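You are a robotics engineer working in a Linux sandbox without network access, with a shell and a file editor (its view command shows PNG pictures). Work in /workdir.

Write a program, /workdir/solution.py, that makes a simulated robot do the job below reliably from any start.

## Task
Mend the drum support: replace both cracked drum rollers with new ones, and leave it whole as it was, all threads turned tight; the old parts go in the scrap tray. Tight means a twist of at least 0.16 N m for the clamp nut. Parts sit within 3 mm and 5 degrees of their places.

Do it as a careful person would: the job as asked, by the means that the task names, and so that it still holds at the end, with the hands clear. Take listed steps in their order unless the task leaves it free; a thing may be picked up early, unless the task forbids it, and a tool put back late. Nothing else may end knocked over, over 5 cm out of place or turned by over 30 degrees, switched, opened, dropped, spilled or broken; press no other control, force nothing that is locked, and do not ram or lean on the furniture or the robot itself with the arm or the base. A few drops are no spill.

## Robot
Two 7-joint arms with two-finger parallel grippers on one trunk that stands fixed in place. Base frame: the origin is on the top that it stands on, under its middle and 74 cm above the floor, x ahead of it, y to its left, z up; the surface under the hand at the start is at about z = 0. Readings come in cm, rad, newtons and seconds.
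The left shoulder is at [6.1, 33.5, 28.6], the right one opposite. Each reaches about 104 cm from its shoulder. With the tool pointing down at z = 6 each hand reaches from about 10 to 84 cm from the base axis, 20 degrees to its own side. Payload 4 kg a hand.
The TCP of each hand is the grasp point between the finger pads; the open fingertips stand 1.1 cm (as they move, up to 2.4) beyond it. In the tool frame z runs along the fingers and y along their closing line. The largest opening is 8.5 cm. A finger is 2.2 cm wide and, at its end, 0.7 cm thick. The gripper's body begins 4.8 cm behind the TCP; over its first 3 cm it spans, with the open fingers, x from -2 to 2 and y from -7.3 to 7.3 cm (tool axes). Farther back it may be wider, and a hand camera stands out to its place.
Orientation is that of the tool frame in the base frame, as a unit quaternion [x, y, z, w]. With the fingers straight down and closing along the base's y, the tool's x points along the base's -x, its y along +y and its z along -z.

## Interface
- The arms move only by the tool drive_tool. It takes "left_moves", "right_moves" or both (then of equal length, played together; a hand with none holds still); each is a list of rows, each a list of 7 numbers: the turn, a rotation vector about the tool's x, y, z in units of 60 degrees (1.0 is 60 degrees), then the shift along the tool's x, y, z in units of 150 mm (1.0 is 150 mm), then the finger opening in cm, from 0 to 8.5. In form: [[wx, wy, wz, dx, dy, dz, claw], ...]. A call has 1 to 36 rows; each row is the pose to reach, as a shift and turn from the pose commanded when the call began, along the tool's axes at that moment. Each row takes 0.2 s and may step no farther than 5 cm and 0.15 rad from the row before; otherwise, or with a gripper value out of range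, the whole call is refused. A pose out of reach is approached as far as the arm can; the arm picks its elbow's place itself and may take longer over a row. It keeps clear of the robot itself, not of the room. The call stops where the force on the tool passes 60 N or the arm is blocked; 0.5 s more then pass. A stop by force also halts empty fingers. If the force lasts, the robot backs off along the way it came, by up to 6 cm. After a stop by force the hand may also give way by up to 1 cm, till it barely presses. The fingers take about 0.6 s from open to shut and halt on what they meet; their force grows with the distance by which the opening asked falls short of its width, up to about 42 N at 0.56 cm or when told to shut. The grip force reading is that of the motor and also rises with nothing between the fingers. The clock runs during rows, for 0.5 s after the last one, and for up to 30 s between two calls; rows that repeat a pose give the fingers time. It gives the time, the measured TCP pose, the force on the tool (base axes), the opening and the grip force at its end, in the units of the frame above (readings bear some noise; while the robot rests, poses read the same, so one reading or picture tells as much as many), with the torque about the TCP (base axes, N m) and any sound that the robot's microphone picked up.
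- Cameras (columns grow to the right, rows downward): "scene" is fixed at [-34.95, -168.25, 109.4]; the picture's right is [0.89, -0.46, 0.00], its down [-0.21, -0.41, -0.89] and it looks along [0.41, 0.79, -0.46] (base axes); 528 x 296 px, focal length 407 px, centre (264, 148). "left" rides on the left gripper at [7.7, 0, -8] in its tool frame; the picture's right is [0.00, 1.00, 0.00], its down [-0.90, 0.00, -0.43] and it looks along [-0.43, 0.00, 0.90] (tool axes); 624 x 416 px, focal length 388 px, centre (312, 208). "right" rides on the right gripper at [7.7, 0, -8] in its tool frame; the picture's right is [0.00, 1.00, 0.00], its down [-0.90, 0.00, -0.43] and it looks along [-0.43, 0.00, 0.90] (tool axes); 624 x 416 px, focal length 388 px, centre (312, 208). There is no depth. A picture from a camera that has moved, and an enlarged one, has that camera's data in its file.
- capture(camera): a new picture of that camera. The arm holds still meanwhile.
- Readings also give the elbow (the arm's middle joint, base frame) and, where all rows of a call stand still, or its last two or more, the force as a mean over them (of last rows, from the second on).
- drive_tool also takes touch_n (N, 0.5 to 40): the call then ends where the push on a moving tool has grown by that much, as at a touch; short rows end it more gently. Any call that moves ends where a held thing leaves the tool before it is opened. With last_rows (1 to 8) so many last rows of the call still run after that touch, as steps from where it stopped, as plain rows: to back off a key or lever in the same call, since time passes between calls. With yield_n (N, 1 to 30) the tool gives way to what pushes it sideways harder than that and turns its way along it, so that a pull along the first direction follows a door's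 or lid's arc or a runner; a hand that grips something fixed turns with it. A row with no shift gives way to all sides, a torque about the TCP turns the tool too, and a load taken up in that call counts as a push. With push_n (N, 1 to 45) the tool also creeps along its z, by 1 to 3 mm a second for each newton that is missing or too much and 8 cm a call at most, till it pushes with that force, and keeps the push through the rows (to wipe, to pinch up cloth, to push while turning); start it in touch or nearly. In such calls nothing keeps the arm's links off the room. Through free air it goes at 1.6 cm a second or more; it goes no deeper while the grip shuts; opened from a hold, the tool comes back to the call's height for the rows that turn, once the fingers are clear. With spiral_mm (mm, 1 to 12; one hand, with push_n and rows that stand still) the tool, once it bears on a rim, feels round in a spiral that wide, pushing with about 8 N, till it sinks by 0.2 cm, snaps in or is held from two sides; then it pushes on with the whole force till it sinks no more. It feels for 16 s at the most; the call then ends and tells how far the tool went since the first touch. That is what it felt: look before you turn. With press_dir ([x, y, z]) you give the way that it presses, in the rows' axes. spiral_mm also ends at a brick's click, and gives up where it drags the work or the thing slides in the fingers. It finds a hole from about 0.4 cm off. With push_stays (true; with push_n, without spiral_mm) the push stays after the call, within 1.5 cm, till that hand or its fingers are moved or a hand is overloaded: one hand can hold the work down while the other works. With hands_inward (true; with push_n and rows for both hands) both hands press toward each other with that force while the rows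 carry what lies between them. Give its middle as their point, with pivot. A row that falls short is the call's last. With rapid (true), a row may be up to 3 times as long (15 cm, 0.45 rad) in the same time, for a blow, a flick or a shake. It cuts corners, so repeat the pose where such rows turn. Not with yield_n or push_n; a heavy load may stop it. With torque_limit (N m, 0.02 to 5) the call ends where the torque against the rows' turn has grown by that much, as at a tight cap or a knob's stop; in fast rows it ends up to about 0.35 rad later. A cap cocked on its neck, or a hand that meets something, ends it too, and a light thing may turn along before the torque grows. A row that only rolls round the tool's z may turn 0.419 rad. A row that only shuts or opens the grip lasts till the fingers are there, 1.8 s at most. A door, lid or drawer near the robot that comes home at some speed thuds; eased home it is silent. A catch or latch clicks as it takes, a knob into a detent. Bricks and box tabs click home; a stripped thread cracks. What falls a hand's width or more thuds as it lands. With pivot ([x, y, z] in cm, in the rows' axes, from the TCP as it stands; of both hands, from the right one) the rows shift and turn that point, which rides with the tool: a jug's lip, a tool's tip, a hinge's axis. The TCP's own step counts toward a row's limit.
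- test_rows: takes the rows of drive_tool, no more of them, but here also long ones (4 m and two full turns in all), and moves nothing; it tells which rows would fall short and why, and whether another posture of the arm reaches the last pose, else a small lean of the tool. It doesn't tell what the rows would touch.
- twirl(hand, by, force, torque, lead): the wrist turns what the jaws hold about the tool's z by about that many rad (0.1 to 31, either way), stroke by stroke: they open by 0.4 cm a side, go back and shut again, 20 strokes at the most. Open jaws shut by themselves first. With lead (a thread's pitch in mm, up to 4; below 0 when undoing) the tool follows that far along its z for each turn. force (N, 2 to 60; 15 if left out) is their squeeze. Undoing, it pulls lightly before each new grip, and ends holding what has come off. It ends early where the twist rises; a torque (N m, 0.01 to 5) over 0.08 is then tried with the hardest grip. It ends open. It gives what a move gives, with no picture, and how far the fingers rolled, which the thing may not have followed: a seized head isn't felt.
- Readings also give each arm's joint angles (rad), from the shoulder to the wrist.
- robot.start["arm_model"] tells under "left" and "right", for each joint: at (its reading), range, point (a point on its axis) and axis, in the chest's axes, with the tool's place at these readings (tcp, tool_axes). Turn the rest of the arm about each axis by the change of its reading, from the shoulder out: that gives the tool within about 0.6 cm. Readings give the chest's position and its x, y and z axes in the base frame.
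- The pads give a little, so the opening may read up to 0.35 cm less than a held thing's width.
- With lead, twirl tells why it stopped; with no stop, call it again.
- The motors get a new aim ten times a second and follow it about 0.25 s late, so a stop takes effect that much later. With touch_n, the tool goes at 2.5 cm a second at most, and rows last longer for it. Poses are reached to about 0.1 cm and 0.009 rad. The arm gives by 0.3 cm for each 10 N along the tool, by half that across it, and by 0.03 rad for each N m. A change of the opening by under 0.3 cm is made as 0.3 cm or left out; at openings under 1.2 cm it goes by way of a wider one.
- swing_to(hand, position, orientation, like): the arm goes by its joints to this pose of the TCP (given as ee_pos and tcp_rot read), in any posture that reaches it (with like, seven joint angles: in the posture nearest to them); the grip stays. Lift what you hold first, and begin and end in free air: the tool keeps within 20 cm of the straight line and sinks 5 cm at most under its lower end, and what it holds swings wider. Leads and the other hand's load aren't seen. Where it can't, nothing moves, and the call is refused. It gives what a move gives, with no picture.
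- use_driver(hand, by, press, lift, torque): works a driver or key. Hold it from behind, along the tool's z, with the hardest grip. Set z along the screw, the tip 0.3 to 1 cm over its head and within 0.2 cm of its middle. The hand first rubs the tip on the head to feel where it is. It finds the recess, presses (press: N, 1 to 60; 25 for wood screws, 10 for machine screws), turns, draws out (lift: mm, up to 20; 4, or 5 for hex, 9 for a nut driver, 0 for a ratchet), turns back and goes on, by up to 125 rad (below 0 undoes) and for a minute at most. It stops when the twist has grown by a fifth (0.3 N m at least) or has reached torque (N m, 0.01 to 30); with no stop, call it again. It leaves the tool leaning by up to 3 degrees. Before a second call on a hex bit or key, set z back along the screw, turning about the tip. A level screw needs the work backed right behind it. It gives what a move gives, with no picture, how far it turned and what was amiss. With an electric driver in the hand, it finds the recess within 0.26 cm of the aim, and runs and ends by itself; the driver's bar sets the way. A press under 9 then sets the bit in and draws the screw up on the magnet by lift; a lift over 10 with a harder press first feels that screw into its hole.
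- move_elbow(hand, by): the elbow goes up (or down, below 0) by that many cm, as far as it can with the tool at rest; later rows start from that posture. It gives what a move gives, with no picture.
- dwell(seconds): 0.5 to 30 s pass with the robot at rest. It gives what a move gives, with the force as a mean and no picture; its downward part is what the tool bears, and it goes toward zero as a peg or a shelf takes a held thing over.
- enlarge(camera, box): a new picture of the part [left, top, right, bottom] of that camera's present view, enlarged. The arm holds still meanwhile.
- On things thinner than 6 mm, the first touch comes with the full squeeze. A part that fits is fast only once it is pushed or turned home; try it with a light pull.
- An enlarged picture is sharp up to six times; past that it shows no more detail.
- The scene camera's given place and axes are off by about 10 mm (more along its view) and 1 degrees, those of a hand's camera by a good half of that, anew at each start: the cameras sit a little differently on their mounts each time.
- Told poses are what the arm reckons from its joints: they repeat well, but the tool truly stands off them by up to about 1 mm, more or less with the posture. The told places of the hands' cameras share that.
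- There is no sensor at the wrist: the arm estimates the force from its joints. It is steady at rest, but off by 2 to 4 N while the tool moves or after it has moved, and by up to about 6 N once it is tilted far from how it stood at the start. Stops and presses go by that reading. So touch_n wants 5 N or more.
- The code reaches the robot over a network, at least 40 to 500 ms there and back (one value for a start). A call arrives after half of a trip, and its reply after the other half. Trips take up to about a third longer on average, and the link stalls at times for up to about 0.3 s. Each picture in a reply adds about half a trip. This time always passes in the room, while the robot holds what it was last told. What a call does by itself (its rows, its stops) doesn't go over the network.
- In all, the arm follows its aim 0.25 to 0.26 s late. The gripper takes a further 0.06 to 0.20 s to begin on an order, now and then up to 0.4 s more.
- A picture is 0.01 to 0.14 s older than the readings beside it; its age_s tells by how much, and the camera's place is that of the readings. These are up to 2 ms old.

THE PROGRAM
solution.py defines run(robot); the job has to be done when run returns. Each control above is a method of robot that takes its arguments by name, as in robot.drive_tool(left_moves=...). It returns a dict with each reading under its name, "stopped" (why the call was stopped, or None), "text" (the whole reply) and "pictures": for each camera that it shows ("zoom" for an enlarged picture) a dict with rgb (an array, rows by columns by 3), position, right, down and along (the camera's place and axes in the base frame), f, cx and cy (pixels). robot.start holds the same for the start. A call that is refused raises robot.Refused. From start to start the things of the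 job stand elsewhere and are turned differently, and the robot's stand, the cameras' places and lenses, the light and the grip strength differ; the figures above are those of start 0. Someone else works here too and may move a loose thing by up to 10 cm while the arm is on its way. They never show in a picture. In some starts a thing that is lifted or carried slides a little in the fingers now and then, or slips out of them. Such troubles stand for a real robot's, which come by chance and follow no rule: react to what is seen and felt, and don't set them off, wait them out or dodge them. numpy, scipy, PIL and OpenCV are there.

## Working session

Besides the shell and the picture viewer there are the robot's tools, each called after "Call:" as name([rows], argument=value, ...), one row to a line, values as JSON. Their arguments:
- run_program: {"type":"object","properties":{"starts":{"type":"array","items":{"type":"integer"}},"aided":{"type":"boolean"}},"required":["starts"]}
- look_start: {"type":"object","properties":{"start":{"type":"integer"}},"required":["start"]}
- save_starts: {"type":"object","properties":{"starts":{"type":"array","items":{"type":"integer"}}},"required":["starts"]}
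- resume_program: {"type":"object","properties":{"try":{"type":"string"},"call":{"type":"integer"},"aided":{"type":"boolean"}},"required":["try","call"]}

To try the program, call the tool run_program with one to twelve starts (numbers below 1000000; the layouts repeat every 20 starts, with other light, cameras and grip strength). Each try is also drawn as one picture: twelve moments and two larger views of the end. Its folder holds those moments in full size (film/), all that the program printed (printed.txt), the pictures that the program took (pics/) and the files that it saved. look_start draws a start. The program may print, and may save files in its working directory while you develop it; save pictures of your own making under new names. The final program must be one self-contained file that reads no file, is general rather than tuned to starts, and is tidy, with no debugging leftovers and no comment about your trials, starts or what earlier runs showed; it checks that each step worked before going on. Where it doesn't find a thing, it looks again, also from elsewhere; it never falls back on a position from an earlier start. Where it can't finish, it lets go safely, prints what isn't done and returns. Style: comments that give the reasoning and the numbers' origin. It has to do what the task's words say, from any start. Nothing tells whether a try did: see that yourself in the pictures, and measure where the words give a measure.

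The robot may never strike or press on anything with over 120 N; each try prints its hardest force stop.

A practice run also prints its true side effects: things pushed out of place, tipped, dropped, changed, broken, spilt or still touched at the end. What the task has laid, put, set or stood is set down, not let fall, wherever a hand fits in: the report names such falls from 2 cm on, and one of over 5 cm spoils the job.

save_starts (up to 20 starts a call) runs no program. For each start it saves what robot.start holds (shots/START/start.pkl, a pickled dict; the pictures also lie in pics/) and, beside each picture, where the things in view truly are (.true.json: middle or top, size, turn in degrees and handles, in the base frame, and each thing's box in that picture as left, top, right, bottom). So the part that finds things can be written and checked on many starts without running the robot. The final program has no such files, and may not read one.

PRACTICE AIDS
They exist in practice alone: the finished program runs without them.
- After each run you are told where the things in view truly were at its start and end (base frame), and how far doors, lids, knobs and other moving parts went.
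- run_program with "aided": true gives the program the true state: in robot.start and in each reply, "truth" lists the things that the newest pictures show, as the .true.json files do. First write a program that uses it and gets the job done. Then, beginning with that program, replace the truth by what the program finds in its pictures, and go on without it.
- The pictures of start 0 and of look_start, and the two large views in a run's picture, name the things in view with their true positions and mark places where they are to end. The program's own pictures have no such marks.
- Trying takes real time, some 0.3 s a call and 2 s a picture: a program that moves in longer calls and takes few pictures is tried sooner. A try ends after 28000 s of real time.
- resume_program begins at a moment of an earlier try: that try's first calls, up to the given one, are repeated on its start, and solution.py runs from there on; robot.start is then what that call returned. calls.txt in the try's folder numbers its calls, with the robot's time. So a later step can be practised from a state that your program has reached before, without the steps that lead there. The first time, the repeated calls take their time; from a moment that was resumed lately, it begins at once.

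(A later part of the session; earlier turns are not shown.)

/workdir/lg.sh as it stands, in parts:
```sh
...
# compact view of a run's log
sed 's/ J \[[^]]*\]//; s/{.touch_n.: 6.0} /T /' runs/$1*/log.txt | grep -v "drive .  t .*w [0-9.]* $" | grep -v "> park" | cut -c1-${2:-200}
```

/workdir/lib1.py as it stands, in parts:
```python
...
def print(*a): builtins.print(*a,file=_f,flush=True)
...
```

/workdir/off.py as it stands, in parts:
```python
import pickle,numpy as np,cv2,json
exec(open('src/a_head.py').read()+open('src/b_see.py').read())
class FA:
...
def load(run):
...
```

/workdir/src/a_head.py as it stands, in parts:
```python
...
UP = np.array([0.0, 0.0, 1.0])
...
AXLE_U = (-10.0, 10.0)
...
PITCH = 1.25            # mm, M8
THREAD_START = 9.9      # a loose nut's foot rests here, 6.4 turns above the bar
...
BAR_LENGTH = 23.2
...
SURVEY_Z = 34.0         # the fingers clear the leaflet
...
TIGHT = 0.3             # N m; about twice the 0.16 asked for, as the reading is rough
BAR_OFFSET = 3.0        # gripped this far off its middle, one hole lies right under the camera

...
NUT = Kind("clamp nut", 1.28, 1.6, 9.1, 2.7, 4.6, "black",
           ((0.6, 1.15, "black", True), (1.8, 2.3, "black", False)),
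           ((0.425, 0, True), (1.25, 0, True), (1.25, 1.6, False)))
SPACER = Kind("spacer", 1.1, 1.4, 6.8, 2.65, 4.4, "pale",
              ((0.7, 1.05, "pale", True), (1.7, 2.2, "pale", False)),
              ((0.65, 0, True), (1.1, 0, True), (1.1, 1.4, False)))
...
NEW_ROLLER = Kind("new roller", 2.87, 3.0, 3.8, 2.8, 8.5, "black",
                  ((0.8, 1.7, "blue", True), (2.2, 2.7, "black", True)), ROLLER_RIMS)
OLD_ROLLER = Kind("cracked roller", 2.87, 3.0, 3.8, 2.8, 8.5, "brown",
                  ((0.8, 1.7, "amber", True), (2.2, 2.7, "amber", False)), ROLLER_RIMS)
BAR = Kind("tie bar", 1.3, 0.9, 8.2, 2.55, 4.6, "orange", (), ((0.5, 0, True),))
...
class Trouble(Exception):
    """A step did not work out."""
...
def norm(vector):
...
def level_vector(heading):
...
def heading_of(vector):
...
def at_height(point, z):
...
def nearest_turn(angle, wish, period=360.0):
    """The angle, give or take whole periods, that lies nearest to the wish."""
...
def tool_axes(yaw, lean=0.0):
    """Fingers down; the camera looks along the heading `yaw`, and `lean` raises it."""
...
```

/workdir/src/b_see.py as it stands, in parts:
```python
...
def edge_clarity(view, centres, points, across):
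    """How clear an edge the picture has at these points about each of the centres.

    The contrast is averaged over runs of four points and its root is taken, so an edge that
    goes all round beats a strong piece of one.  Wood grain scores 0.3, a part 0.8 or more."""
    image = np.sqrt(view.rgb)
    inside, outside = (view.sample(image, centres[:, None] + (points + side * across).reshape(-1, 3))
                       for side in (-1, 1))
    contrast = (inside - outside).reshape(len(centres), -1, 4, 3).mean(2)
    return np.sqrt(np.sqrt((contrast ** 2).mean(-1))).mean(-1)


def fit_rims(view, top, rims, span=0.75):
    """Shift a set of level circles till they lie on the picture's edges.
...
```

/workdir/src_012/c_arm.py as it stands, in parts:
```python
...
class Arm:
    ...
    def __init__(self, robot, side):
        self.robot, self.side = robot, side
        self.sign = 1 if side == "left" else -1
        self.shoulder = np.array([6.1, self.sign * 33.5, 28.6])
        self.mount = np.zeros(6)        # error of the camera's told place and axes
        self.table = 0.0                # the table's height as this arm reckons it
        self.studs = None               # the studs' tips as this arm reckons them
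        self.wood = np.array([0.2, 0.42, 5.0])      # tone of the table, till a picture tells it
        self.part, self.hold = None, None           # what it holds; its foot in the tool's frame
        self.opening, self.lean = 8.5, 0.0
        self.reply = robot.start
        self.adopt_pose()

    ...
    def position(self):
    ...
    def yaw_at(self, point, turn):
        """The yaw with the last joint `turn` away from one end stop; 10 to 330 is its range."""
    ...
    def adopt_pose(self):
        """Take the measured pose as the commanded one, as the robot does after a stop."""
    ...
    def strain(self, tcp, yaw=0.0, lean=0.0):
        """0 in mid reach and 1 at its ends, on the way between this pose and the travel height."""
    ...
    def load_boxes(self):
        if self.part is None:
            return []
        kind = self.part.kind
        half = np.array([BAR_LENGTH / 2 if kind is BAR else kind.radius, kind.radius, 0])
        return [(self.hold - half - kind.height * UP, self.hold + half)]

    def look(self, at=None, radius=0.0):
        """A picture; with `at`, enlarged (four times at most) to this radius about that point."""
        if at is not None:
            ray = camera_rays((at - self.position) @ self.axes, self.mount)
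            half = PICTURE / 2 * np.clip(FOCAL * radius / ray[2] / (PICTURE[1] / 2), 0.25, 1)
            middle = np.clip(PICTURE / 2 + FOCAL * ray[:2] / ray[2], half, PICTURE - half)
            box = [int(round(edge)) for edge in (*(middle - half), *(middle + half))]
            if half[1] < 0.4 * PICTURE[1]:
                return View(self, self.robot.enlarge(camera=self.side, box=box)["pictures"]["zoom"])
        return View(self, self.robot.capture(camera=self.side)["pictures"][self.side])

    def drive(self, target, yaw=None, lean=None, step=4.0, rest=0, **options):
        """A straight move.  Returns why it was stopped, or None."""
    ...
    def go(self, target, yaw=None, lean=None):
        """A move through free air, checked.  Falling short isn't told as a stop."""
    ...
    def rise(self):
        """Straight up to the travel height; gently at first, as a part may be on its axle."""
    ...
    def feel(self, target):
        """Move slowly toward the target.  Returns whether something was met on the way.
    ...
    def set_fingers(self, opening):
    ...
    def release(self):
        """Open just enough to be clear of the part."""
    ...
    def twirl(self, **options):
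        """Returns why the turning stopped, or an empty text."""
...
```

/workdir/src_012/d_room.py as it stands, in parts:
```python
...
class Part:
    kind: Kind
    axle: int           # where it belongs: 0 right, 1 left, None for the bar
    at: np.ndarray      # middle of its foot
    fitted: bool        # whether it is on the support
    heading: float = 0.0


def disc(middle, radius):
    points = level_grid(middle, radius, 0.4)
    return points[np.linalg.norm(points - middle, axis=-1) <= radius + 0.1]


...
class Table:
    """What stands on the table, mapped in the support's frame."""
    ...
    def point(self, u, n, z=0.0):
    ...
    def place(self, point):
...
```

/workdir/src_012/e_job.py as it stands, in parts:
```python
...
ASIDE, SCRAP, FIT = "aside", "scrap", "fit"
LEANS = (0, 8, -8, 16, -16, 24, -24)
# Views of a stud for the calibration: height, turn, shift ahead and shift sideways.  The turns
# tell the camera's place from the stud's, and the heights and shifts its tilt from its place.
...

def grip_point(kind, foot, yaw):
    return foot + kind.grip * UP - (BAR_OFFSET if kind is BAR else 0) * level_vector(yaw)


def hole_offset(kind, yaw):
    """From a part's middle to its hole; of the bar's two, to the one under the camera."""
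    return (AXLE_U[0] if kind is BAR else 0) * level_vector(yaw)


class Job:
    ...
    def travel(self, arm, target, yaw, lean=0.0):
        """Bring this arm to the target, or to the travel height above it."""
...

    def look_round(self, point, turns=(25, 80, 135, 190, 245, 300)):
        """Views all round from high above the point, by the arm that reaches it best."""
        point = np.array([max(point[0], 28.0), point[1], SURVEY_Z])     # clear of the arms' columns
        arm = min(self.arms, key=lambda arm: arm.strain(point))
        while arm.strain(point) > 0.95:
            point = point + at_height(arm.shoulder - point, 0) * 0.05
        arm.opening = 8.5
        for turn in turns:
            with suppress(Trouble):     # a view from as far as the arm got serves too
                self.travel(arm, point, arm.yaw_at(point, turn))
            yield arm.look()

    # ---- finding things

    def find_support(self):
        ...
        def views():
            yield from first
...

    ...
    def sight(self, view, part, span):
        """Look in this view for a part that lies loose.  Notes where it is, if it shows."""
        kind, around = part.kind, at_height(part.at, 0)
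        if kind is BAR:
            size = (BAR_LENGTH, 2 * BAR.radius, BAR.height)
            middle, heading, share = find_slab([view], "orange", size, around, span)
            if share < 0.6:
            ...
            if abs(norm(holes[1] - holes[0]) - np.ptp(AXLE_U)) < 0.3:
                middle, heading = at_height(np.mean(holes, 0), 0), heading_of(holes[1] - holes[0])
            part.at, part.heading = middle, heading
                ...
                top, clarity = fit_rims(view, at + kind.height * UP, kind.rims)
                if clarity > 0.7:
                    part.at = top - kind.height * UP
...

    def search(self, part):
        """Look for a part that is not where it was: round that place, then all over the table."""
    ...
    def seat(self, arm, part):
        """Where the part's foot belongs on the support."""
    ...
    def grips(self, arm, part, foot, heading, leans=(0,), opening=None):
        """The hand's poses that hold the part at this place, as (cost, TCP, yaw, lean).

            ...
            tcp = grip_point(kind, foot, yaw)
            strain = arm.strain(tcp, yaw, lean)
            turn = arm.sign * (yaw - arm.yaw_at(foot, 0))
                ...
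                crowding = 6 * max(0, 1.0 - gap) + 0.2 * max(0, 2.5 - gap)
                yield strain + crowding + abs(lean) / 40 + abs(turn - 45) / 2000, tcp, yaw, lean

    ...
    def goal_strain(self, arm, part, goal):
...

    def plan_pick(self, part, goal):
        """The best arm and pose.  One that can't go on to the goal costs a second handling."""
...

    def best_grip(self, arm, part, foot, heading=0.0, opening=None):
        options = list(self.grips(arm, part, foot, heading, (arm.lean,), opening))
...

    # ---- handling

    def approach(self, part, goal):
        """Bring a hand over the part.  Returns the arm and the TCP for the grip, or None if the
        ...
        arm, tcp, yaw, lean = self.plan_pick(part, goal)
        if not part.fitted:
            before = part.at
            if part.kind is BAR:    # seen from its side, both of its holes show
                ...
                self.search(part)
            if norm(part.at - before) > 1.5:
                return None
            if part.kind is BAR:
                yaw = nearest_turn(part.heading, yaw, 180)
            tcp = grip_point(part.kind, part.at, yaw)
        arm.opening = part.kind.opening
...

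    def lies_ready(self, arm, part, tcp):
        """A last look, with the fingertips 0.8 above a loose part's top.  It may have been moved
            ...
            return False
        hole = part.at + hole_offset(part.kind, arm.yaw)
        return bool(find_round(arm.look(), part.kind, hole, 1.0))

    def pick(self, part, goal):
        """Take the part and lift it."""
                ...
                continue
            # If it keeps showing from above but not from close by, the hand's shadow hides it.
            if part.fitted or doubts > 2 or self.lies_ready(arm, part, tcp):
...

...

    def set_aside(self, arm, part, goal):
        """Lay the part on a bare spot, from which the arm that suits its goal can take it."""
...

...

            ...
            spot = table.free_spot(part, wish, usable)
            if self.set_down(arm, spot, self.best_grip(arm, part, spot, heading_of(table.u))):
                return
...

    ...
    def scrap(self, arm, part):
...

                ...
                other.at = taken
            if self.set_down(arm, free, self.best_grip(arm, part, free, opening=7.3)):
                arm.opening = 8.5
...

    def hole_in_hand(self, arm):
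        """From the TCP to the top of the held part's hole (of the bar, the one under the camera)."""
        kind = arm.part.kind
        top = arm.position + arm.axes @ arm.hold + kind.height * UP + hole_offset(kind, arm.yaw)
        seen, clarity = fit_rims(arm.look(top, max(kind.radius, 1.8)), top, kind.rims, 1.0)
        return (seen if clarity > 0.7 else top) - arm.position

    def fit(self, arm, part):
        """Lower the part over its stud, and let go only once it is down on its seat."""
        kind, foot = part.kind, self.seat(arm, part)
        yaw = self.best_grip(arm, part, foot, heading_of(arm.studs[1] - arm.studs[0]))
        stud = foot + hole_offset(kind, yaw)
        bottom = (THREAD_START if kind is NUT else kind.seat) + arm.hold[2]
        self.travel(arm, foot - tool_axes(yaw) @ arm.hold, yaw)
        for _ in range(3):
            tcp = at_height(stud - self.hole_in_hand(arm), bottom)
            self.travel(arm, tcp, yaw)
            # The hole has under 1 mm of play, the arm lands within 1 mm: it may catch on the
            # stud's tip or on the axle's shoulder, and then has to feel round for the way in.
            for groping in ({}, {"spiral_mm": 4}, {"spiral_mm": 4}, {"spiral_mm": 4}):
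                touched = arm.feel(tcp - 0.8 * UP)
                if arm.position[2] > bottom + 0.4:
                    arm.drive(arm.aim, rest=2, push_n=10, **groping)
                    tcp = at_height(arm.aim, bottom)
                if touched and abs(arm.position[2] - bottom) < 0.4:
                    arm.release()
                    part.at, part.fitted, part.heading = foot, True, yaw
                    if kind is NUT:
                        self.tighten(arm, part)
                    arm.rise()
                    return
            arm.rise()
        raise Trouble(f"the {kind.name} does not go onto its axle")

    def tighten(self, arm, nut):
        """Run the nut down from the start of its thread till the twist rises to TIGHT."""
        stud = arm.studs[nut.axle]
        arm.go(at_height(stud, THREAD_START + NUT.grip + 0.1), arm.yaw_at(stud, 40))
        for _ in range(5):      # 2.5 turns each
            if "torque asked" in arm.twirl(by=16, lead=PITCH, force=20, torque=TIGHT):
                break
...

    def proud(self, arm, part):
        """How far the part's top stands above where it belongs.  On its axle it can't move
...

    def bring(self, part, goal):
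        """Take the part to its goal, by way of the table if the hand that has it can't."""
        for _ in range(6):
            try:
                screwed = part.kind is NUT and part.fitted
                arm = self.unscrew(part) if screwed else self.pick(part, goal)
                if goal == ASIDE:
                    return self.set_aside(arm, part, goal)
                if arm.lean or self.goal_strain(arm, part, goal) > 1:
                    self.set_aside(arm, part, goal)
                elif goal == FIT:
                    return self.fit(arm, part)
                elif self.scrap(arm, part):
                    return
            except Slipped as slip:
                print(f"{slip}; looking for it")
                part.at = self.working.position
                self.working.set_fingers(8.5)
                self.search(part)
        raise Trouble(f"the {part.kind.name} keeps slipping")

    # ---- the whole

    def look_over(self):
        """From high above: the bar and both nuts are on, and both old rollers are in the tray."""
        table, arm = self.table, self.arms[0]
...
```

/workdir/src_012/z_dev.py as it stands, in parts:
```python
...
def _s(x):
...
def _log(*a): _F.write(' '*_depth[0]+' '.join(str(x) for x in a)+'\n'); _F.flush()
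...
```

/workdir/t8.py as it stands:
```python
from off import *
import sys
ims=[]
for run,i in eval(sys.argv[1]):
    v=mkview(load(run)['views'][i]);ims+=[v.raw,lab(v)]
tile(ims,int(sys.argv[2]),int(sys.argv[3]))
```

```bash
cd /workdir && python - <<'E'
def edit(p):
    global s,path
    path=p;s=open(p).read()
def save(): open(path,'w').write(s)
def rep(a,b,new):
    global s
    i=s.index(a);j=s.index(b,i) if b else len(s);s=s[:i]+new+s[j:]
def sub(a,new):
    global s
    assert s.count(a)==1,(a,s.count(a));s=s.replace(a,new)

edit('src/c_arm.py')
sub('''        self.part, self.hold = None, None           # what it holds; its foot in the tool's frame
''','''        self.part, self.hold = None, None           # what it holds; its middle in the tool's frame
        self.level = 0.0                            # the lean at which the held part is level
''')
rep('        half = np.array([BAR_LENGTH / 2','    def look(','''        half = np.array([BAR_LENGTH / 2 if kind is BAR else kind.radius, kind.radius, kind.height / 2])
        return [(self.hold - half, self.hold + half)]

''')
save()

edit('src/d_room.py')
rep('    at: np.ndarray      # middle','def disc(','''    at: np.ndarray      # middle of its foot, were it level
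    fitted: bool        # whether it is on the support
    heading: float = 0.0    # of the bar's length, or of the axis of a part that lies on its side
    tilt: float = 0.0       # how far it is tipped that way


''')
save()

edit('src/e_job.py')
sub('LEANS = (0, 8, -8, 16, -16, 24, -24)\n','MOST_LEAN = 32          # the camera, lowered that far, is still 1 cm above the TCP\n')
rep('def grip_point(','def hole_offset','''def grip_point(kind, foot, yaw, lean=0.0):
    """Where the TCP goes to hold a part that has its foot here."""
    axes = tool_axes(yaw, lean)
    return (foot + kind.height / 2 * UP - (kind.grip - kind.height / 2) * axes[:, 2]
            + (BAR_OFFSET if kind is BAR else 0) * axes[:, 0])


def level_lean(part, yaw, lean):
    """The lean that brings the part level, if it is gripped in this pose.  Either face may be up."""
    return nearest_turn(lean - part.tilt * round(np.cos(np.radians(yaw - part.heading))), 0, 180)


''')
rep('    def look_round(self','    # ---- finding things','''    def look_round(self, point, turns=(25, 80, 135, 190, 245, 300), back=0.0, radius=None):
        """Views all round from high above the point, by the arm that reaches it best.
        With `back` the hand stands off by that much and looks at the point; `radius` enlarges."""
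        arm = min(self.arms, key=lambda arm: arm.strain(at_height(point, SURVEY_Z)))
        arm.opening = 8.5
        for turn in turns:
            spot = at_height(point - back * level_vector(arm.yaw_at(point, turn)), SURVEY_Z)
            spot[0] = max(spot[0], 28.0)        # clear of the arms' columns
            while arm.strain(spot) > 0.95:
                spot = spot + at_height(arm.shoulder - spot, 0) * 0.05
            with suppress(Trouble):             # a view from as far as the arm got serves too
                self.travel(arm, spot, arm.yaw_at(point, turn))
            yield arm.look(point, radius) if radius else arm.look()

''')
sub('        kind, around = part.kind, at_height(part.at, 0)\n','        kind, around = part.kind, part.at\n')
sub('''middle, heading = at_height(np.mean(holes, 0), 0), heading_of(holes[1] - holes[0])''','''middle, heading = np.mean(holes, 0) - BAR.height * UP, heading_of(holes[1] - holes[0])''')
rep('        if kind is BAR:\n            yaws','            strain = arm.strain(tcp, yaw, lean)','''        if kind is BAR or part.tilt:
            yaws = [nearest_turn(heading + end, arm.yaw_at(foot, 170)) for end in (0, 180)]
        else:
            yaws = [arm.yaw_at(foot, turn) for turn in range(25, 320, 10)]
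        for lean, yaw in itertools.product(leans, yaws):
            tcp = grip_point(kind, foot, yaw, lean)
''')
sub('''                yield strain + crowding + abs(lean) / 40 + abs(turn - 45) / 2000, tcp, yaw, lean''','''                askew = abs(level_lean(part, yaw, lean)) / 40
                yield strain + crowding + askew + abs(turn - 45) / 2000, tcp, yaw, lean''')
rep('    def plan_pick(self','    def best_grip','''    def foot_of(self, arm, part):
        return at_height(self.seat(arm, part), part.at[2]) if part.fitted else part.at

    def plan_pick(self, part, goal):
        """The best arm and pose.  One that can't go on to the goal costs a second handling."""
        # Leaning gets round obstacles and reaches farther, but only a roller is tall enough.
        leans = (0,)
        if part.tilt or part.kind.height > 2 and not part.fitted:
            leans = range(-MOST_LEAN, MOST_LEAN + 1, 8)
        options = []
        for arm in self.arms:
            heading = heading_of(arm.studs[1] - arm.studs[0]) if part.fitted else part.heading
            onward = self.goal_strain(arm, part, goal)
            for cost, tcp, yaw, lean in self.grips(arm, part, self.foot_of(arm, part), heading, leans):
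                direct = onward <= 1 and level_lean(part, yaw, lean) == 0
                options.append((cost + (onward if direct else 2.5), arm, tcp, yaw, lean))
        if not options:
            raise Trouble(f"neither hand reaches the {part.kind.name}")
        return min(options, key=lambda option: option[0])[1:]

''')
rep('    def best_grip','    # ---- handling','''    def best_pose(self, arm, foot, heading=0.0, opening=None):
        """The yaw and the lean for putting the held part here, as level as the hand can."""
        lean = float(np.clip(arm.level, -MOST_LEAN, MOST_LEAN))
        options = list(self.grips(arm, arm.part, foot, heading, (lean,), opening))
        if not options:
            raise Trouble(f"the {arm.side} hand does not reach {np.round(foot, 1)}")
        return min(options, key=lambda option: option[0])[2:]

''')
sub('''        if not part.fitted:
            before = part.at''','''        if not part.fitted and not part.tilt:
            before = part.at''')
sub('''            if norm(part.at - before) > 1.5:
                return None''','''            if norm(part.at - before) > 1.5 or part.tilt or part.fitted:
                return None''')
sub('tcp = grip_point(part.kind, part.at, yaw)','tcp = grip_point(part.kind, part.at, yaw, lean)')
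rep('        hole = part.at + hole_offset','    def pick(self','''        top = part.at + part.kind.height * UP + hole_offset(part.kind, arm.yaw)
        return fit_rims(arm.look(), top, part.kind.rims)[1] > CLEAR

''')
rep('            # If it keeps showing from above','    def set_aside','''            # If it keeps showing from above but not from close by, it is too dark there.
            if part.fitted or part.tilt or doubts > 2 or self.lies_ready(arm, part, tcp):
                arm.feel(tcp)
                if arm.position[2] < tcp[2] + 0.3:
                    arm.set_fingers(0.0)
                    if abs(arm.width - 2 * kind.radius) < 0.4:
                        return self.lift(arm, part, self.foot_of(arm, part))
                    arm.set_fingers(kind.opening)
            arm.rise()
            doubts += 1
            if part.fitted or part.tilt or doubts > 1:
                self.search(part)
        raise Trouble(f"the {kind.name} could not be gripped")

    def lift(self, arm, part, foot):
        """The fingers have centred the part between them; note how it sits, and go up."""
        middle = foot + part.kind.height / 2 * UP
        arm.part, arm.hold = part, (middle - arm.position) @ arm.axes * (1, 0, 1)
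        arm.level = level_lean(part, arm.yaw, arm.lean)
        part.fitted, part.tilt = False, 0.0
        arm.rise()
        return arm

    def unscrew(self, nut):
        """Turn the nut off its stud and lift it."""
        for _ in range(2):
            arm, tcp = self.approach(nut, ASIDE)
            if arm.feel(tcp) and arm.position[2] > tcp[2] + 0.3:
                continue
            for _ in range(5):      # a call makes 2.5 turns at most
                if "come off" in arm.twirl(by=-20, lead=-PITCH, force=40):
                    arm.opening = 0.0
                    return self.lift(arm, nut, arm.position - NUT.grip * UP)
        raise Trouble("a clamp nut does not come off")

    def set_down(self, arm, foot, yaw, lean):
        """Lower the held part till it stands, and let go.  Not if it meets something higher up.
        One that lay on its side comes down on its edge, well past the point of tipping flat."""
        part, askew = arm.part, np.radians(abs(lean - arm.level))
        middle = foot + (part.kind.height / 2 * np.cos(askew) + part.kind.radius * np.sin(askew)) * UP
        tcp = middle - tool_axes(yaw, lean) @ arm.hold
        self.travel(arm, tcp, yaw, lean)
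        stands = arm.feel(tcp - 0.8 * UP) and arm.position[2] < tcp[2] + 0.9
        if stands:
            part.at = at_height(arm.position + arm.axes @ arm.hold, foot[2])
            part.heading = arm.yaw
            arm.release()
        arm.rise()
        return stands

''')
sub('self.set_down(arm, spot, self.best_grip(arm, part, spot, heading_of(table.u)))','self.set_down(arm, spot, *self.best_pose(arm, spot, heading_of(table.u)))')
sub('self.set_down(arm, free, self.best_grip(arm, part, free, opening=7.3))','self.set_down(arm, free, *self.best_pose(arm, free, opening=7.3))')
rep('    def hole_in_hand','    def proud','''    def hole_in_hand(self, arm):
        """From the TCP to the top of the held part's hole."""
        kind = arm.part.kind
        top = arm.position + arm.axes @ arm.hold + kind.height / 2 * UP + hole_offset(kind, arm.yaw)
        seen, clarity = fit_rims(arm.look(top, max(kind.radius, 1.8)), top, kind.rims, 1.0)
        return (seen if clarity > CLEAR else top) - arm.position

    def fit(self, arm, part):
        """Lower the part over its stud, and let go only once it is down on its seat.
        Returns whether it is in place."""
        kind, foot = part.kind, self.seat(arm, part)
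        yaw, _ = self.best_pose(arm, foot, heading_of(arm.studs[1] - arm.studs[0]))
        bottom = (THREAD_START if kind is NUT else kind.seat) + kind.height / 2 + arm.hold[2]
        self.travel(arm, foot - tool_axes(yaw) @ arm.hold, yaw)
        for _ in range(2):
            tcp = at_height(foot + hole_offset(kind, yaw) - self.hole_in_hand(arm), bottom)
            self.travel(arm, tcp, yaw)
            # The hole has under 1 mm of play, the arm lands within 1 mm: it may catch on the
            # stud's tip or on the axle's shoulder.  Then a push helps, or feeling round for the way.
            for groping in ({}, {"spiral_mm": 4}, {"spiral_mm": 4}, {"spiral_mm": 4}):
                touched = arm.feel(tcp - 0.8 * UP)
                if arm.position[2] > bottom + 0.45:
                    arm.drive(arm.aim, rest=2, push_n=10, **groping)
                    tcp = at_height(arm.aim, bottom)
                if touched and arm.position[2] < bottom + 0.45:
                    arm.release()
                    part.at, part.fitted, part.heading = foot, True, yaw
                    if kind is NUT:
                        return self.tighten(arm, part)
                    arm.rise()
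                    return True
            arm.rise()
        return False

    def tighten(self, arm, nut):
        """Run the nut down from the start of its thread till the twist rises to TIGHT.
        Returns whether it is then down on the bar, too."""
        stud = arm.studs[nut.axle]
        arm.go(at_height(stud, THREAD_START + NUT.grip + 0.1), arm.yaw_at(stud, 40))
        tight = any("torque asked" in arm.twirl(by=16, lead=PITCH, force=20, torque=TIGHT)
                    for _ in range(4))      # 2.5 turns each
        arm.opening = 8.5
        arm.rise()
        if tight and abs(self.proud(arm, nut)) < 0.3:
            return True
        self.search(nut)
        return False

''')
rep('    def bring(self','    # ---- the whole','''    def bring(self, part, goal):
        """Take the part to its goal.  If the hand can't get it there as it holds it, the part is
        set down and gripped afresh."""
        for _ in range(8):
            try:
                screwed = part.kind is NUT and part.fitted
                arm = self.unscrew(part) if screwed else self.pick(part, goal)
                if goal != ASIDE and not arm.level and self.goal_strain(arm, part, goal) <= 1:
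                    if (self.fit if goal == FIT else self.scrap)(arm, part):
                        return
                if arm.part:
                    self.set_aside(arm, part, goal)
                    if goal == ASIDE:
                        return
            except Slipped as slip:
                print(f"{slip}; looking for it")
                arm = self.working
                arm.set_fingers(8.5)
                # Right above its stud, it has most likely dropped back over it.
                part.fitted = norm((arm.position - self.seat(arm, part))[:2]) < BAR_OFFSET + 1
                part.at = self.seat(arm, part) if part.fitted else at_height(arm.position, 0)
                self.search(part)
        raise Trouble(f"the {part.kind.name} does not get to its place")

''')
sub('if clarity > 0.7:','if clarity > CLEAR:')
save()
edit('src/a_head.py')
sub('BAR_OFFSET = 3.0','CLEAR = 0.7             # edges of a part score 0.8 or more, wood grain 0.3\nBAR_OFFSET = 3.0');save()
edit('src/b_see.py')
sub('  Wood grain scores 0.3, a part 0.8 or more."""','"""');save()
E
cat > src/y_state.py <<'E'

# ======================= development only: rebuild a job from a run's log
def _restore(robot, run, call):
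    import re, glob, pickle
    d = glob.glob(f'/workdir/runs/{run}')[0]
    L = open(d + '/log.txt').read().split('\n'); P = pickle.load(open(d + '/log.pkl', 'rb'))
    job = Job(robot)
    for l in L:
        m = re.match(r'\s*CAL (\w+) (\[.*?\]) (\[\[.*?\]\]) table (\S+)', l)
        if m:
            arm = job.arms[m.group(1) == 'left']
            arm.mount, arm.studs, arm.table = np.array(eval(m.group(2))), np.array(eval(m.group(3))), float(m.group(4))
            arm.wood = [v for v in P['views'] if v['side'] == arm.side][-1]['wood']
            arm.adopt_pose(); arm.opening = min(arm.width, 8.5)
    t = job.table = Table(job.arms[1].studs); t.bare, t.leaflet = P['map']
    m = re.search(r'SURVEY new roller0@(\[.*?\]) new roller1@(\[.*?\]) tray (\[.*?\]) (\S+)', '\n'.join(L))
    t.tray, t.tray_heading = np.array(eval(m.group(3))), float(m.group(4))
    t.parts = [Part(k, a, t.point(u, 0, k.seat), True) for k in (NUT, SPACER, OLD_ROLLER) for a, u in enumerate(AXLE_U)]
    t.parts.append(Part(BAR, None, t.point(0, 0, BAR.seat), True, heading_of(t.u)))
    t.parts += [Part(NEW_ROLLER, a, np.array(eval(m.group(a + 1))), False) for a in (0, 1)]
    cur = None; done = 0
    for l in L:
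        m = re.match(r'\s*#(\d+)', l)
        if m and int(m.group(1)) > call: break
        m = re.match(r'> bring  ([a-z ]+?)(\d|None)@', l)
        if m: cur = next(p for p in t.parts if p.kind.name == m.group(1) and p.axle == eval(m.group(2))); done += 1
        m = re.search(r'= set_down  \w+ (\[.*?\]) (\S+).*-> True', l)
        if m: cur.at, cur.heading, cur.fitted = np.array(eval(m.group(1))), float(m.group(2)), False
    job.working = min(job.arms, key=lambda a: a.position[2])
    return job, done
E
grep -B2 "^> bring" runs/012_start29/log.txt | grep -o "^ *#[0-9]*\|bring.*" | tr '\n' ' ' | cut -c1-1200
```

```text
bring  clamp nut0@[55.0, -14.99, 9.1] aside    #104 bring  clamp nut1@[55.0, 5.01, 9.1] aside    #118 bring  tie barNone@[55.0, -4.99, 8.2] aside    #131 bring  spacer0@[55.0, -14.99, 6.8] aside    #141 bring  spacer1@[55.0, 5.01, 6.8] aside    #153 bring  cracked roller0@[55.0, -14.99, 3.8] scrap bring  cracked roller1@[55.0, 5.01, 3.8] scrap bring  new roller0@[58.72, 21.08, 0.0] fit   #196   #197 bring  new roller1@[42.08, 22.3, 0.0] fit   #211   #212 bring  spacer0@[38.63, -32.0, 0.0] fit   #230   #231 bring  spacer1@[34.01, 15.33, 0.0] fit   #246   #247 bring  tie barNone@[35.46, -4.58, 0.0] fit   #263   #264 bring  clamp nut0@[39.55, -23.91, 0.0] fit bring  clamp nut1@[41.52, 12.46, 0.0] fit 
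```

```bash
cd /workdir && grep -B1 -B4 "^> bring  cracked roller0" runs/012_start29/log.txt | cut -c1-110; cat > mkx.sh <<'E'
#!/bin/sh
# experiment build: main + state restore + given experiment (defines run) + tracing
cd /workdir; cat src/[a-e]_*.py > main.py; cat main.py src/y_state.py $1 src/z_dev.py > solution.py; python -m py_compile solution.py
E
chmod +x mkx.sh; cat > x1.py <<'E'

def run(robot):
    job, done = _restore(robot, '012_start29', 154)
    t = job.table
    P = {(p.kind, p.axle): p for p in t.parts}
    def tip(part, turn):
        arm = min(job.arms, key=lambda a: a.strain(part.at + 3 * UP))
        _, tcp, yaw, lean = min(job.grips(arm, part, part.at, 0, (-32,)), key=lambda o: o[0])
        arm.opening = part.kind.opening
        job.travel(arm, tcp, yaw, lean); arm.feel(tcp); arm.set_fingers(0)
        job.lift(arm, part, part.at)
        yaw = arm.yaw_at(part.at, turn)
        print(part.kind.name, job.set_down(arm, part.at, yaw, 42))
        arm.opening = 8.5
    for key, turn in (((NUT, 0), 180), ((SPACER, 0), 120), ((NEW_ROLLER, 1), 150), ((SPACER, 1), 220)):
        try: tip(P[key], turn)
        except Trouble as e: print(e)
    arm = job.pick(P[NUT, 1], ASIDE)
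    job.travel(arm, t.point(5.5, 0.5), arm.yaw); arm.part = None; arm.set_fingers(5); P[NUT, 1].at = t.point(5.5, 0.5)
    arm = job.pick(P[BAR, None], ASIDE)
    job.travel(arm, t.point(-2, -8), nearest_turn(heading_of(t.n), arm.yaw_at(t.point(-2, -8), 170))); arm.part = None; arm.set_fingers(5); P[BAR, None].at = t.point(-2, -8)
    for key in ((NUT, 0), (SPACER, 0), (NEW_ROLLER, 1), (SPACER, 1), (NUT, 1), (BAR, None), (NEW_ROLLER, 0), (OLD_ROLLER, 0)):
        p = P[key]
        _log('RING', p.kind.name, p.axle, _s(p.at), len(_V))
        list(job.look_round(p.at, back=10))
E
./mkx.sh x1.py
```

```text
   #151 drive l {'touch_n': 6.0} t 747.9 p [33.97, 15.33, 2.71] F [0.2, 0.0, -0.8] w 2.08 J [0.3, 0.6, -0.4, 2
   #152 drive l  t 749.9 p [33.9, 15.41, 2.67] F [-0.6, 0.1, 0.6] w 3.44 J [0.2, 0.6, -0.4, 2.2, 0.7, 0.4, 1.7
   #153 drive l  t 753.1 p [33.97, 15.3, 15.06] F [0.3, 0.5, -1.3] w 3.44 J [-0.0, 0.4, -0.8, 2.1, 0.4, 0.8, 2
  = set_down  left [33.99, 15.5, 0.0] 12.17 -> True
> bring  cracked roller0@[55.0, -14.99, 3.8] scrap
```

Call:
resume_program(try="012_start29", call=153, aided=true)

```text
start 29: the program ran to its end; ended at 896 s after 46 calls; force stops 0; side effects: dr spacer1 on the floor; picture: runs/013_start29/film.png
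truly, at the start (base frame, cm): tie bar middle [55.0, -5.0, 8.6], turned -90.0 degrees; drum roller middle [58.8, 21.2, 1.5], turned -152.0 degrees; axle spacer middle [55.0, 5.0, 7.5], turned -90.0 degrees; drum roller middle [41.9, 22.3, 1.5], turned -71.0 degrees; axle spacer middle [55.0, -15.0, 7.5], turned -90.0 degrees; clamp nut middle [55.0, 5.0, 9.9], turned -90.0 degrees; clamp nut middle [55.0, -15.0, 9.9], turned -90.0 degrees; cracked drum roller middle [55.0, 5.0, 5.3], turned -90.0 degrees; cracked drum roller middle [55.0, -15.0, 5.3], turned -90.0 degrees; scrap top [55.0, -34.0, 0.4], turned -90.0 degrees
truly, at the end (base frame, cm): 
the right hand did not get to [ 38.2 -24.4  15. ]
spacer False
new roller False
spacer True
l(arm, tcp, yaw, lean)
    ~~~~~~~~~~~^^^^^^^^^^^^^^^^^^^^^
  File "solution.py", line 687, in travel
    self.route(arm, at_height(target, max(target[2], TRAVEL_Z)), yaw, lean)
    ~~~~~~~~~~^^^^^^^^^^^^^^^^^^^^^^^^^^^^^^^^^^^^^^^^^^^^^^^^^^^^^^^^^^^^^
  File "solution.py", line 701, in route
    arm.go(target, yaw, lean)
    ~~~~~~^^^^^^^^^^^^^^^^^^^
  File "solution.py", line 479, in go
    stopped = self.drive(target, yaw, lean)
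  File "solution.py", line 467, in drive
    raise Slipped(f"the {name} slipped out of the fingers")
<run_path>.Slipped: the new roller slipped out of the fingers
```

```bash
cd /workdir && grep "^ *#\|^ *[=<>]" runs/013_start29/log.txt | sed 's/{.touch_n.: 6.0} /T /; s/ F \[[^]]*\]//' | cut -c1-250 | head -52
```

```text
> park  left
 #1 drive l  t 756.7 p [29.02, 49.6, 37.96] w 3.44 J [-0.8, -0.1, -0.2, 1.7, -0.0, 1.5, 2.5] 
#2 drive r  t 759.5 p [39.87, -23.02, 14.98] w 4.64 J [-2.0, -0.8, -2.1, 1.7, -0.2, 1.2, 1.2] 
#3 drive r T t 767.4 p [39.87, -23.03, 2.43] w 4.64 J [-2.1, -1.0, -2.3, 1.8, -0.4, 1.0, 1.1] 
#4 drive r  t 769.0 p [39.96, -23.0, 2.61] w 2.52 J [-2.1, -1.0, -2.3, 1.8, -0.4, 1.0, 1.1] 
#5 drive r  t 772.2 p [39.86, -23.03, 15.07] w 2.52 J [-2.0, -0.8, -2.1, 1.7, -0.2, 1.2, 1.1] 
 #6 drive r  t 775.4 p [38.45, -24.14, 15.05] w 2.52 J [-2.2, -0.2, -2.0, 2.5, -1.5, 0.5, 1.9] ['right hand out of reach, approached as far as the arm can: row 11 (row 11: joint 4 at its end (1 is at the shoulder); short by 0.2 cm and 0.157 rad)']
 #7 drive r  t 776.3 p [38.48, -24.14, 15.06] w 2.52 J [-2.2, -0.2, -2.0, 2.5, -1.5, 0.5, 1.9] ['right hand out of reach, approached as far as the arm can: row 1 (row 1: joint 4 at its end (1 is at the shoulder); short by 0.1 cm and 0.105 rad)']
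 #8 drive r  t 777.1 p [38.48, -24.14, 15.06] w 2.52 J [-2.2, -0.2, -2.0, 2.5, -1.5, 0.5, 1.9] ['right hand out of reach, approached as far as the arm can: row 1 (row 1: joint 4 at its end (1 is at the shoulder); short by 0.1 cm and 0.105 rad)']
< set_down RAISED Trouble('the right hand did not get to [ 38.2 -24.4  15. ]')
#9 drive r  t 780.5 p [39.57, -32.06, 15.02] w 4.41 J [-2.6, -1.0, -2.0, 1.6, -0.6, 1.7, 0.7] ['heard: thud']
#10 drive r T t 788.3 p [39.52, -32.01, 2.73] w 4.41 J [-2.6, -1.2, -2.1, 1.6, -0.7, 1.5, 0.7] 
#11 drive r T t 789.1 p [39.52, -31.99, 2.46] w 4.41 J [-2.6, -1.2, -2.1, 1.6, -0.8, 1.5, 0.7] 
#12 drive r  t 790.8 p [39.6, -32.06, 2.63] w 2.21 J [-2.6, -1.2, -2.1, 1.6, -0.8, 1.5, 0.7] 
#13 drive r  t 794.0 p [39.52, -32.0, 15.07] w 2.21 J [-2.5, -1.0, -1.9, 1.6, -0.6, 1.7, 0.7] 
 #14 drive r  t 797.8 p [37.87, -33.37, 15.06] w 2.21 J [-3.1, -0.7, -1.9, 2.3, -1.1, 1.6, 3.0] 
 #15 drive r T t 799.9 p [37.97, -33.22, 13.14] w 2.21 J [-3.1, -0.8, -1.9, 2.3, -1.2, 1.6, 3.1] ['right hand out of reach, approached as far as the arm can: row 7 (row 7: joint 1, 7 at its end (1 is at the shoulder); short by 0.5 cm and 0.0 rad)']
 #16 drive r T t 801.0 p [38.08, -33.17, 12.54] w 2.21 J [-3.1, -0.8, -1.9, 2.3, -1.2, 1.6, 3.1] 
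 #17 drive r  t 802.3 p [37.91, -33.24, 14.93] w 2.21 J [-3.0, -0.8, -1.9, 2.3, -1.1, 1.6, 3.0] 
= set_down  right [38.51, -31.99, 0.0] -117.33 -> False
> park  right
 #18 drive r  t 804.6 p [28.89, -49.84, 37.93] w 8.53 J [-2.1, -0.2, -1.2, 1.7, -0.2, 1.5, 2.8] ['heard: thud, thud, thud, thud']
 #19 drive r  t 805.4 p [29.02, -49.49, 37.97] w 8.53 J [-2.1, -0.2, -1.2, 1.7, -0.2, 1.5, 2.8] 
#20 drive l  t 810.9 p [42.6, 22.71, 15.03] w 8.53 J [-0.2, 0.7, -0.3, 1.6, -0.2, 1.3, -0.6] 
#21 drive l T t 818.8 p [42.56, 22.72, 2.61] w 8.53 J [-0.2, 0.9, -0.3, 1.7, -0.2, 1.0, -0.6] 
#22 drive l  t 820.4 p [42.57, 22.72, 2.65] w 5.75 J [-0.2, 0.9, -0.3, 1.7, -0.2, 1.0, -0.6] 
#23 drive l  t 823.6 p [42.59, 22.72, 15.06] w 5.75 J [-0.2, 0.7, -0.3, 1.6, -0.2, 1.3, -0.6] 
 #24 drive l  t 827.4 p [41.39, 22.98, 15.05] w 5.75 J [-1.0, 0.6, -1.1, 2.5, 0.5, -0.2, 0.5] 
 #25 drive l T t 830.5 p [41.58, 23.01, 12.73] w 5.75 J [-1.1, 1.1, -1.5, 2.5, -1.1, -0.6, 2.1] ['left hand out of reach, approached as far as the arm can: row 8 (row 8: joint 4 at its end (1 is at the shoulder); short by 0.5 cm and 0.0 rad)']
 #26 drive l  t 831.8 p [41.66, 22.99, 15.12] w 5.75 J [-1.1, 1.0, -1.5, 2.5, -1.3, -0.5, 2.2] 
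= set_down  left [42.08, 22.3, 0.0] 132.71 -> False
> park  left
 #27 drive l  t 837.3 p [29.33, 49.49, 38.08] w 8.53 J [-2.1, 0.3, -1.8, 1.7, 0.3, 1.6, 2.1] ['heard: thud']
 #28 drive l  t 838.9 p [28.93, 49.7, 38.08] w 8.53 J [-2.1, 0.3, -1.9, 1.7, 0.3, 1.6, 2.1] 
#29 drive r  t 843.3 p [32.9, 15.46, 14.8] w 4.43 J [-1.3, -0.8, -2.2, 1.7, -0.2, 0.6, 2.2] 
#30 drive r  t 844.1 p [33.01, 15.35, 15.03] w 4.43 J [-1.3, -0.8, -2.2, 1.7, -0.2, 0.6, 2.2] 
#31 drive r T t 852.0 p [33.02, 15.38, 2.72] w 4.43 J [-1.4, -1.0, -2.4, 1.7, -0.1, 0.4, 2.0] 
#32 drive r T t 852.8 p [33.01, 15.37, 2.46] w 4.43 J [-1.4, -1.0, -2.4, 1.7, -0.1, 0.4, 2.0] 
#33 drive r  t 854.4 p [32.99, 15.44, 2.63] w 2.12 J [-1.4, -1.0, -2.4, 1.7, -0.1, 0.4, 2.0] 
#34 drive r  t 857.6 p [33.0, 15.33, 15.06] w 2.12 J [-1.4, -0.8, -2.3, 1.7, -0.0, 0.6, 2.0] 
 #35 drive r  t 862.3 p [32.66, 14.9, 15.03] w 2.12 J [-1.3, -0.7, -2.2, 2.0, -1.2, 0.4, 0.6] 
 #36 drive r  t 867.0 p [32.64, 14.93, 15.1] w 2.12 J [-1.2, -0.8, -2.2, 1.9, 0.1, 0.2, -1.1] 
 #37 drive r T t 877.6 p [32.63, 14.93, 2.76] w 2.12 J [-1.4, -0.9, -2.6, 2.0, 1.8, 0.2, -2.9] 
 #38 drive r T t 878.7 p [32.64, 14.93, 2.73] w 2.08 J [-1.4, -0.9, -2.6, 2.0, 1.8, 0.2, -2.9] ['TOUCH']
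 #39 drive r T t 880.0 p [32.59, 14.96, 2.68] w 2.04 J [-1.4, -0.9, -2.6, 2.0, 1.8, 0.2, -2.9] ['TOUCH']
 #40 drive r  t 881.2 p [32.59, 14.96, 2.67] w 3.44 J [-1.4, -0.9, -2.6, 2.0, 1.8, 0.2, -2.9] 
 #41 drive r  t 884.5 p [32.58, 14.91, 15.06] w 3.44 J [-1.5, -0.6, -2.7, 1.9, 1.1, 0.4, -1.9] 
= set_down  right [33.99, 15.5, 0.0] -159.65 -> True
> pick  clamp nut1@[41.5, 12.51, 0.0] aside
 = plan_pick  clamp nut1@[41.5, 12.51, 0.0] aside -> (left,[41.5, 12.51, 2.7],44.33,0)
 > park  right
  #42 drive r  t 890.6 p [29.06, -49.52, 38.07] w 8.53 J [-2.0, 0.4, -1.9, 1.7, 0.4, 1.6, 1.9] 
```

```bash
cd /workdir && python - <<'E'
s=open('x1.py').read()
s=s.replace("""        yaw = arm.yaw_at(part.at, turn)
""","""        yaw = min(job.grips(arm, part, part.at, 0, (42,)), key=lambda o: o[0])[2]
""").replace("""        try: tip(P[key], turn)
        except Trouble as e: print(e)
""","""        tip(P[key], turn)
""").replace("arm.part = None; arm.set_fingers(5)","arm.release()").replace("154","153")
open('x1.py','w').write(s)
E
./mkx.sh x1.py
```

```text
(no output)
```

Call:
resume_program(try="012_start29", call=153, aided=true)

```text
start 29: the program ran to its end; ended at 1150 s after 197 calls; force stops 0; side effects: none; picture: runs/014_start29/film.png
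truly, at the start (base frame, cm): tie bar middle [55.0, -5.0, 8.6], turned -90.0 degrees; drum roller middle [58.8, 21.2, 1.5], turned -152.0 degrees; axle spacer middle [55.0, 5.0, 7.5], turned -90.0 degrees; drum roller middle [41.9, 22.3, 1.5], turned -71.0 degrees; axle spacer middle [55.0, -15.0, 7.5], turned -90.0 degrees; clamp nut middle [55.0, 5.0, 9.9], turned -90.0 degrees; clamp nut middle [55.0, -15.0, 9.9], turned -90.0 degrees; cracked drum roller middle [55.0, 5.0, 5.3], turned -90.0 degrees; cracked drum roller middle [55.0, -15.0, 5.3], turned -90.0 degrees; scrap top [55.0, -34.0, 0.4], turned -90.0 degrees
truly, at the end (base frame, cm): tie bar middle [49.5, -8.4, 2.7], turned -14.0 degrees; drum roller middle [58.8, 21.2, 1.5], turned -152.0 degrees; axle spacer middle [33.7, 15.5, 1.0], turned 84.0 degrees; drum roller middle [42.6, 22.8, 2.9], turned 139.0 degrees; axle spacer middle [38.7, -31.3, 1.0], turned -173.0 degrees; clamp nut middle [55.5, -0.1, 3.2], turned 108.0 degrees; clamp nut middle [39.6, -23.6, 1.2], turned 160.0 degrees; cracked drum roller middle [55.0, 5.0, 5.3], turned -90.0 degrees; cracked drum roller middle [55.0, -15.0, 5.3], turned -91.0 degrees; scrap top [55.0, -34.0, 0.4], turned -90.0 degrees; scrap tray middle [55.0, -34.0, 1.5], turned -90.0 degrees; leaflet middle [81.7, -3.6, 13.3], turned -94.0 degrees
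clamp nut True
spacer True
new roller True
spacer True
```

```bash
cd /workdir; grep RING runs/014_start29/log.txt; python - <<'E'
from off import *
V=load('014_start29')['views'];print(len(V))
seen={}
for r in V[-30:]:
    for t in r['truth'] or []:
        if 'centre' in t: seen[(t['name'],round(t['centre'][0]),round(t['centre'][1]))]=(t['centre'],t.get('tilt'),t.get('yaw'))
for k,v in seen.items(): print(k[0],v)
E
python t8.py "[('014_start29',i) for i in (6,8,13,19,30,37)]" 4 400
```

```text
RING clamp nut 0 [39.53, -24.0, 0.0] 4
RING spacer 0 [38.54, -31.87, 0.0] 10
RING new roller 1 [42.02, 22.27, 0.0] 16
RING spacer 1 [33.95, 15.58, 0.0] 22
RING clamp nut 1 [55.5, 0.51, 0.0] 28
RING tie bar None [47.0, -6.99, 0.0] 34
RING new roller 0 [58.72, 21.08, 0.0] 40
RING cracked roller 0 [55.0, -14.99, 3.8] 46
52
tie bar ([49.5, -8.4, 2.7], 169, -14.0)
drum roller ([58.8, 21.2, 1.5], 0, -152.0)
axle spacer ([33.7, 15.5, 1.0], 90, 84.0)
drum roller ([42.6, 22.8, 2.9], 90, 139.0)
axle spacer ([38.7, -31.3, 1.0], 90, -173.0)
clamp nut ([55.5, -0.1, 3.2], 0, 108.0)
clamp nut ([39.6, -23.6, 1.2], 90, 160.0)
cracked drum roller ([55.0, 5.0, 5.3], 0, -90.0)
cracked drum roller ([55.0, -15.0, 5.3], 0, -91.0)
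leaflet ([81.7, -3.6, 13.3], 0, -94.0)
scrap tray ([55.0, -34.0, 1.5], 0, -90.0)
```

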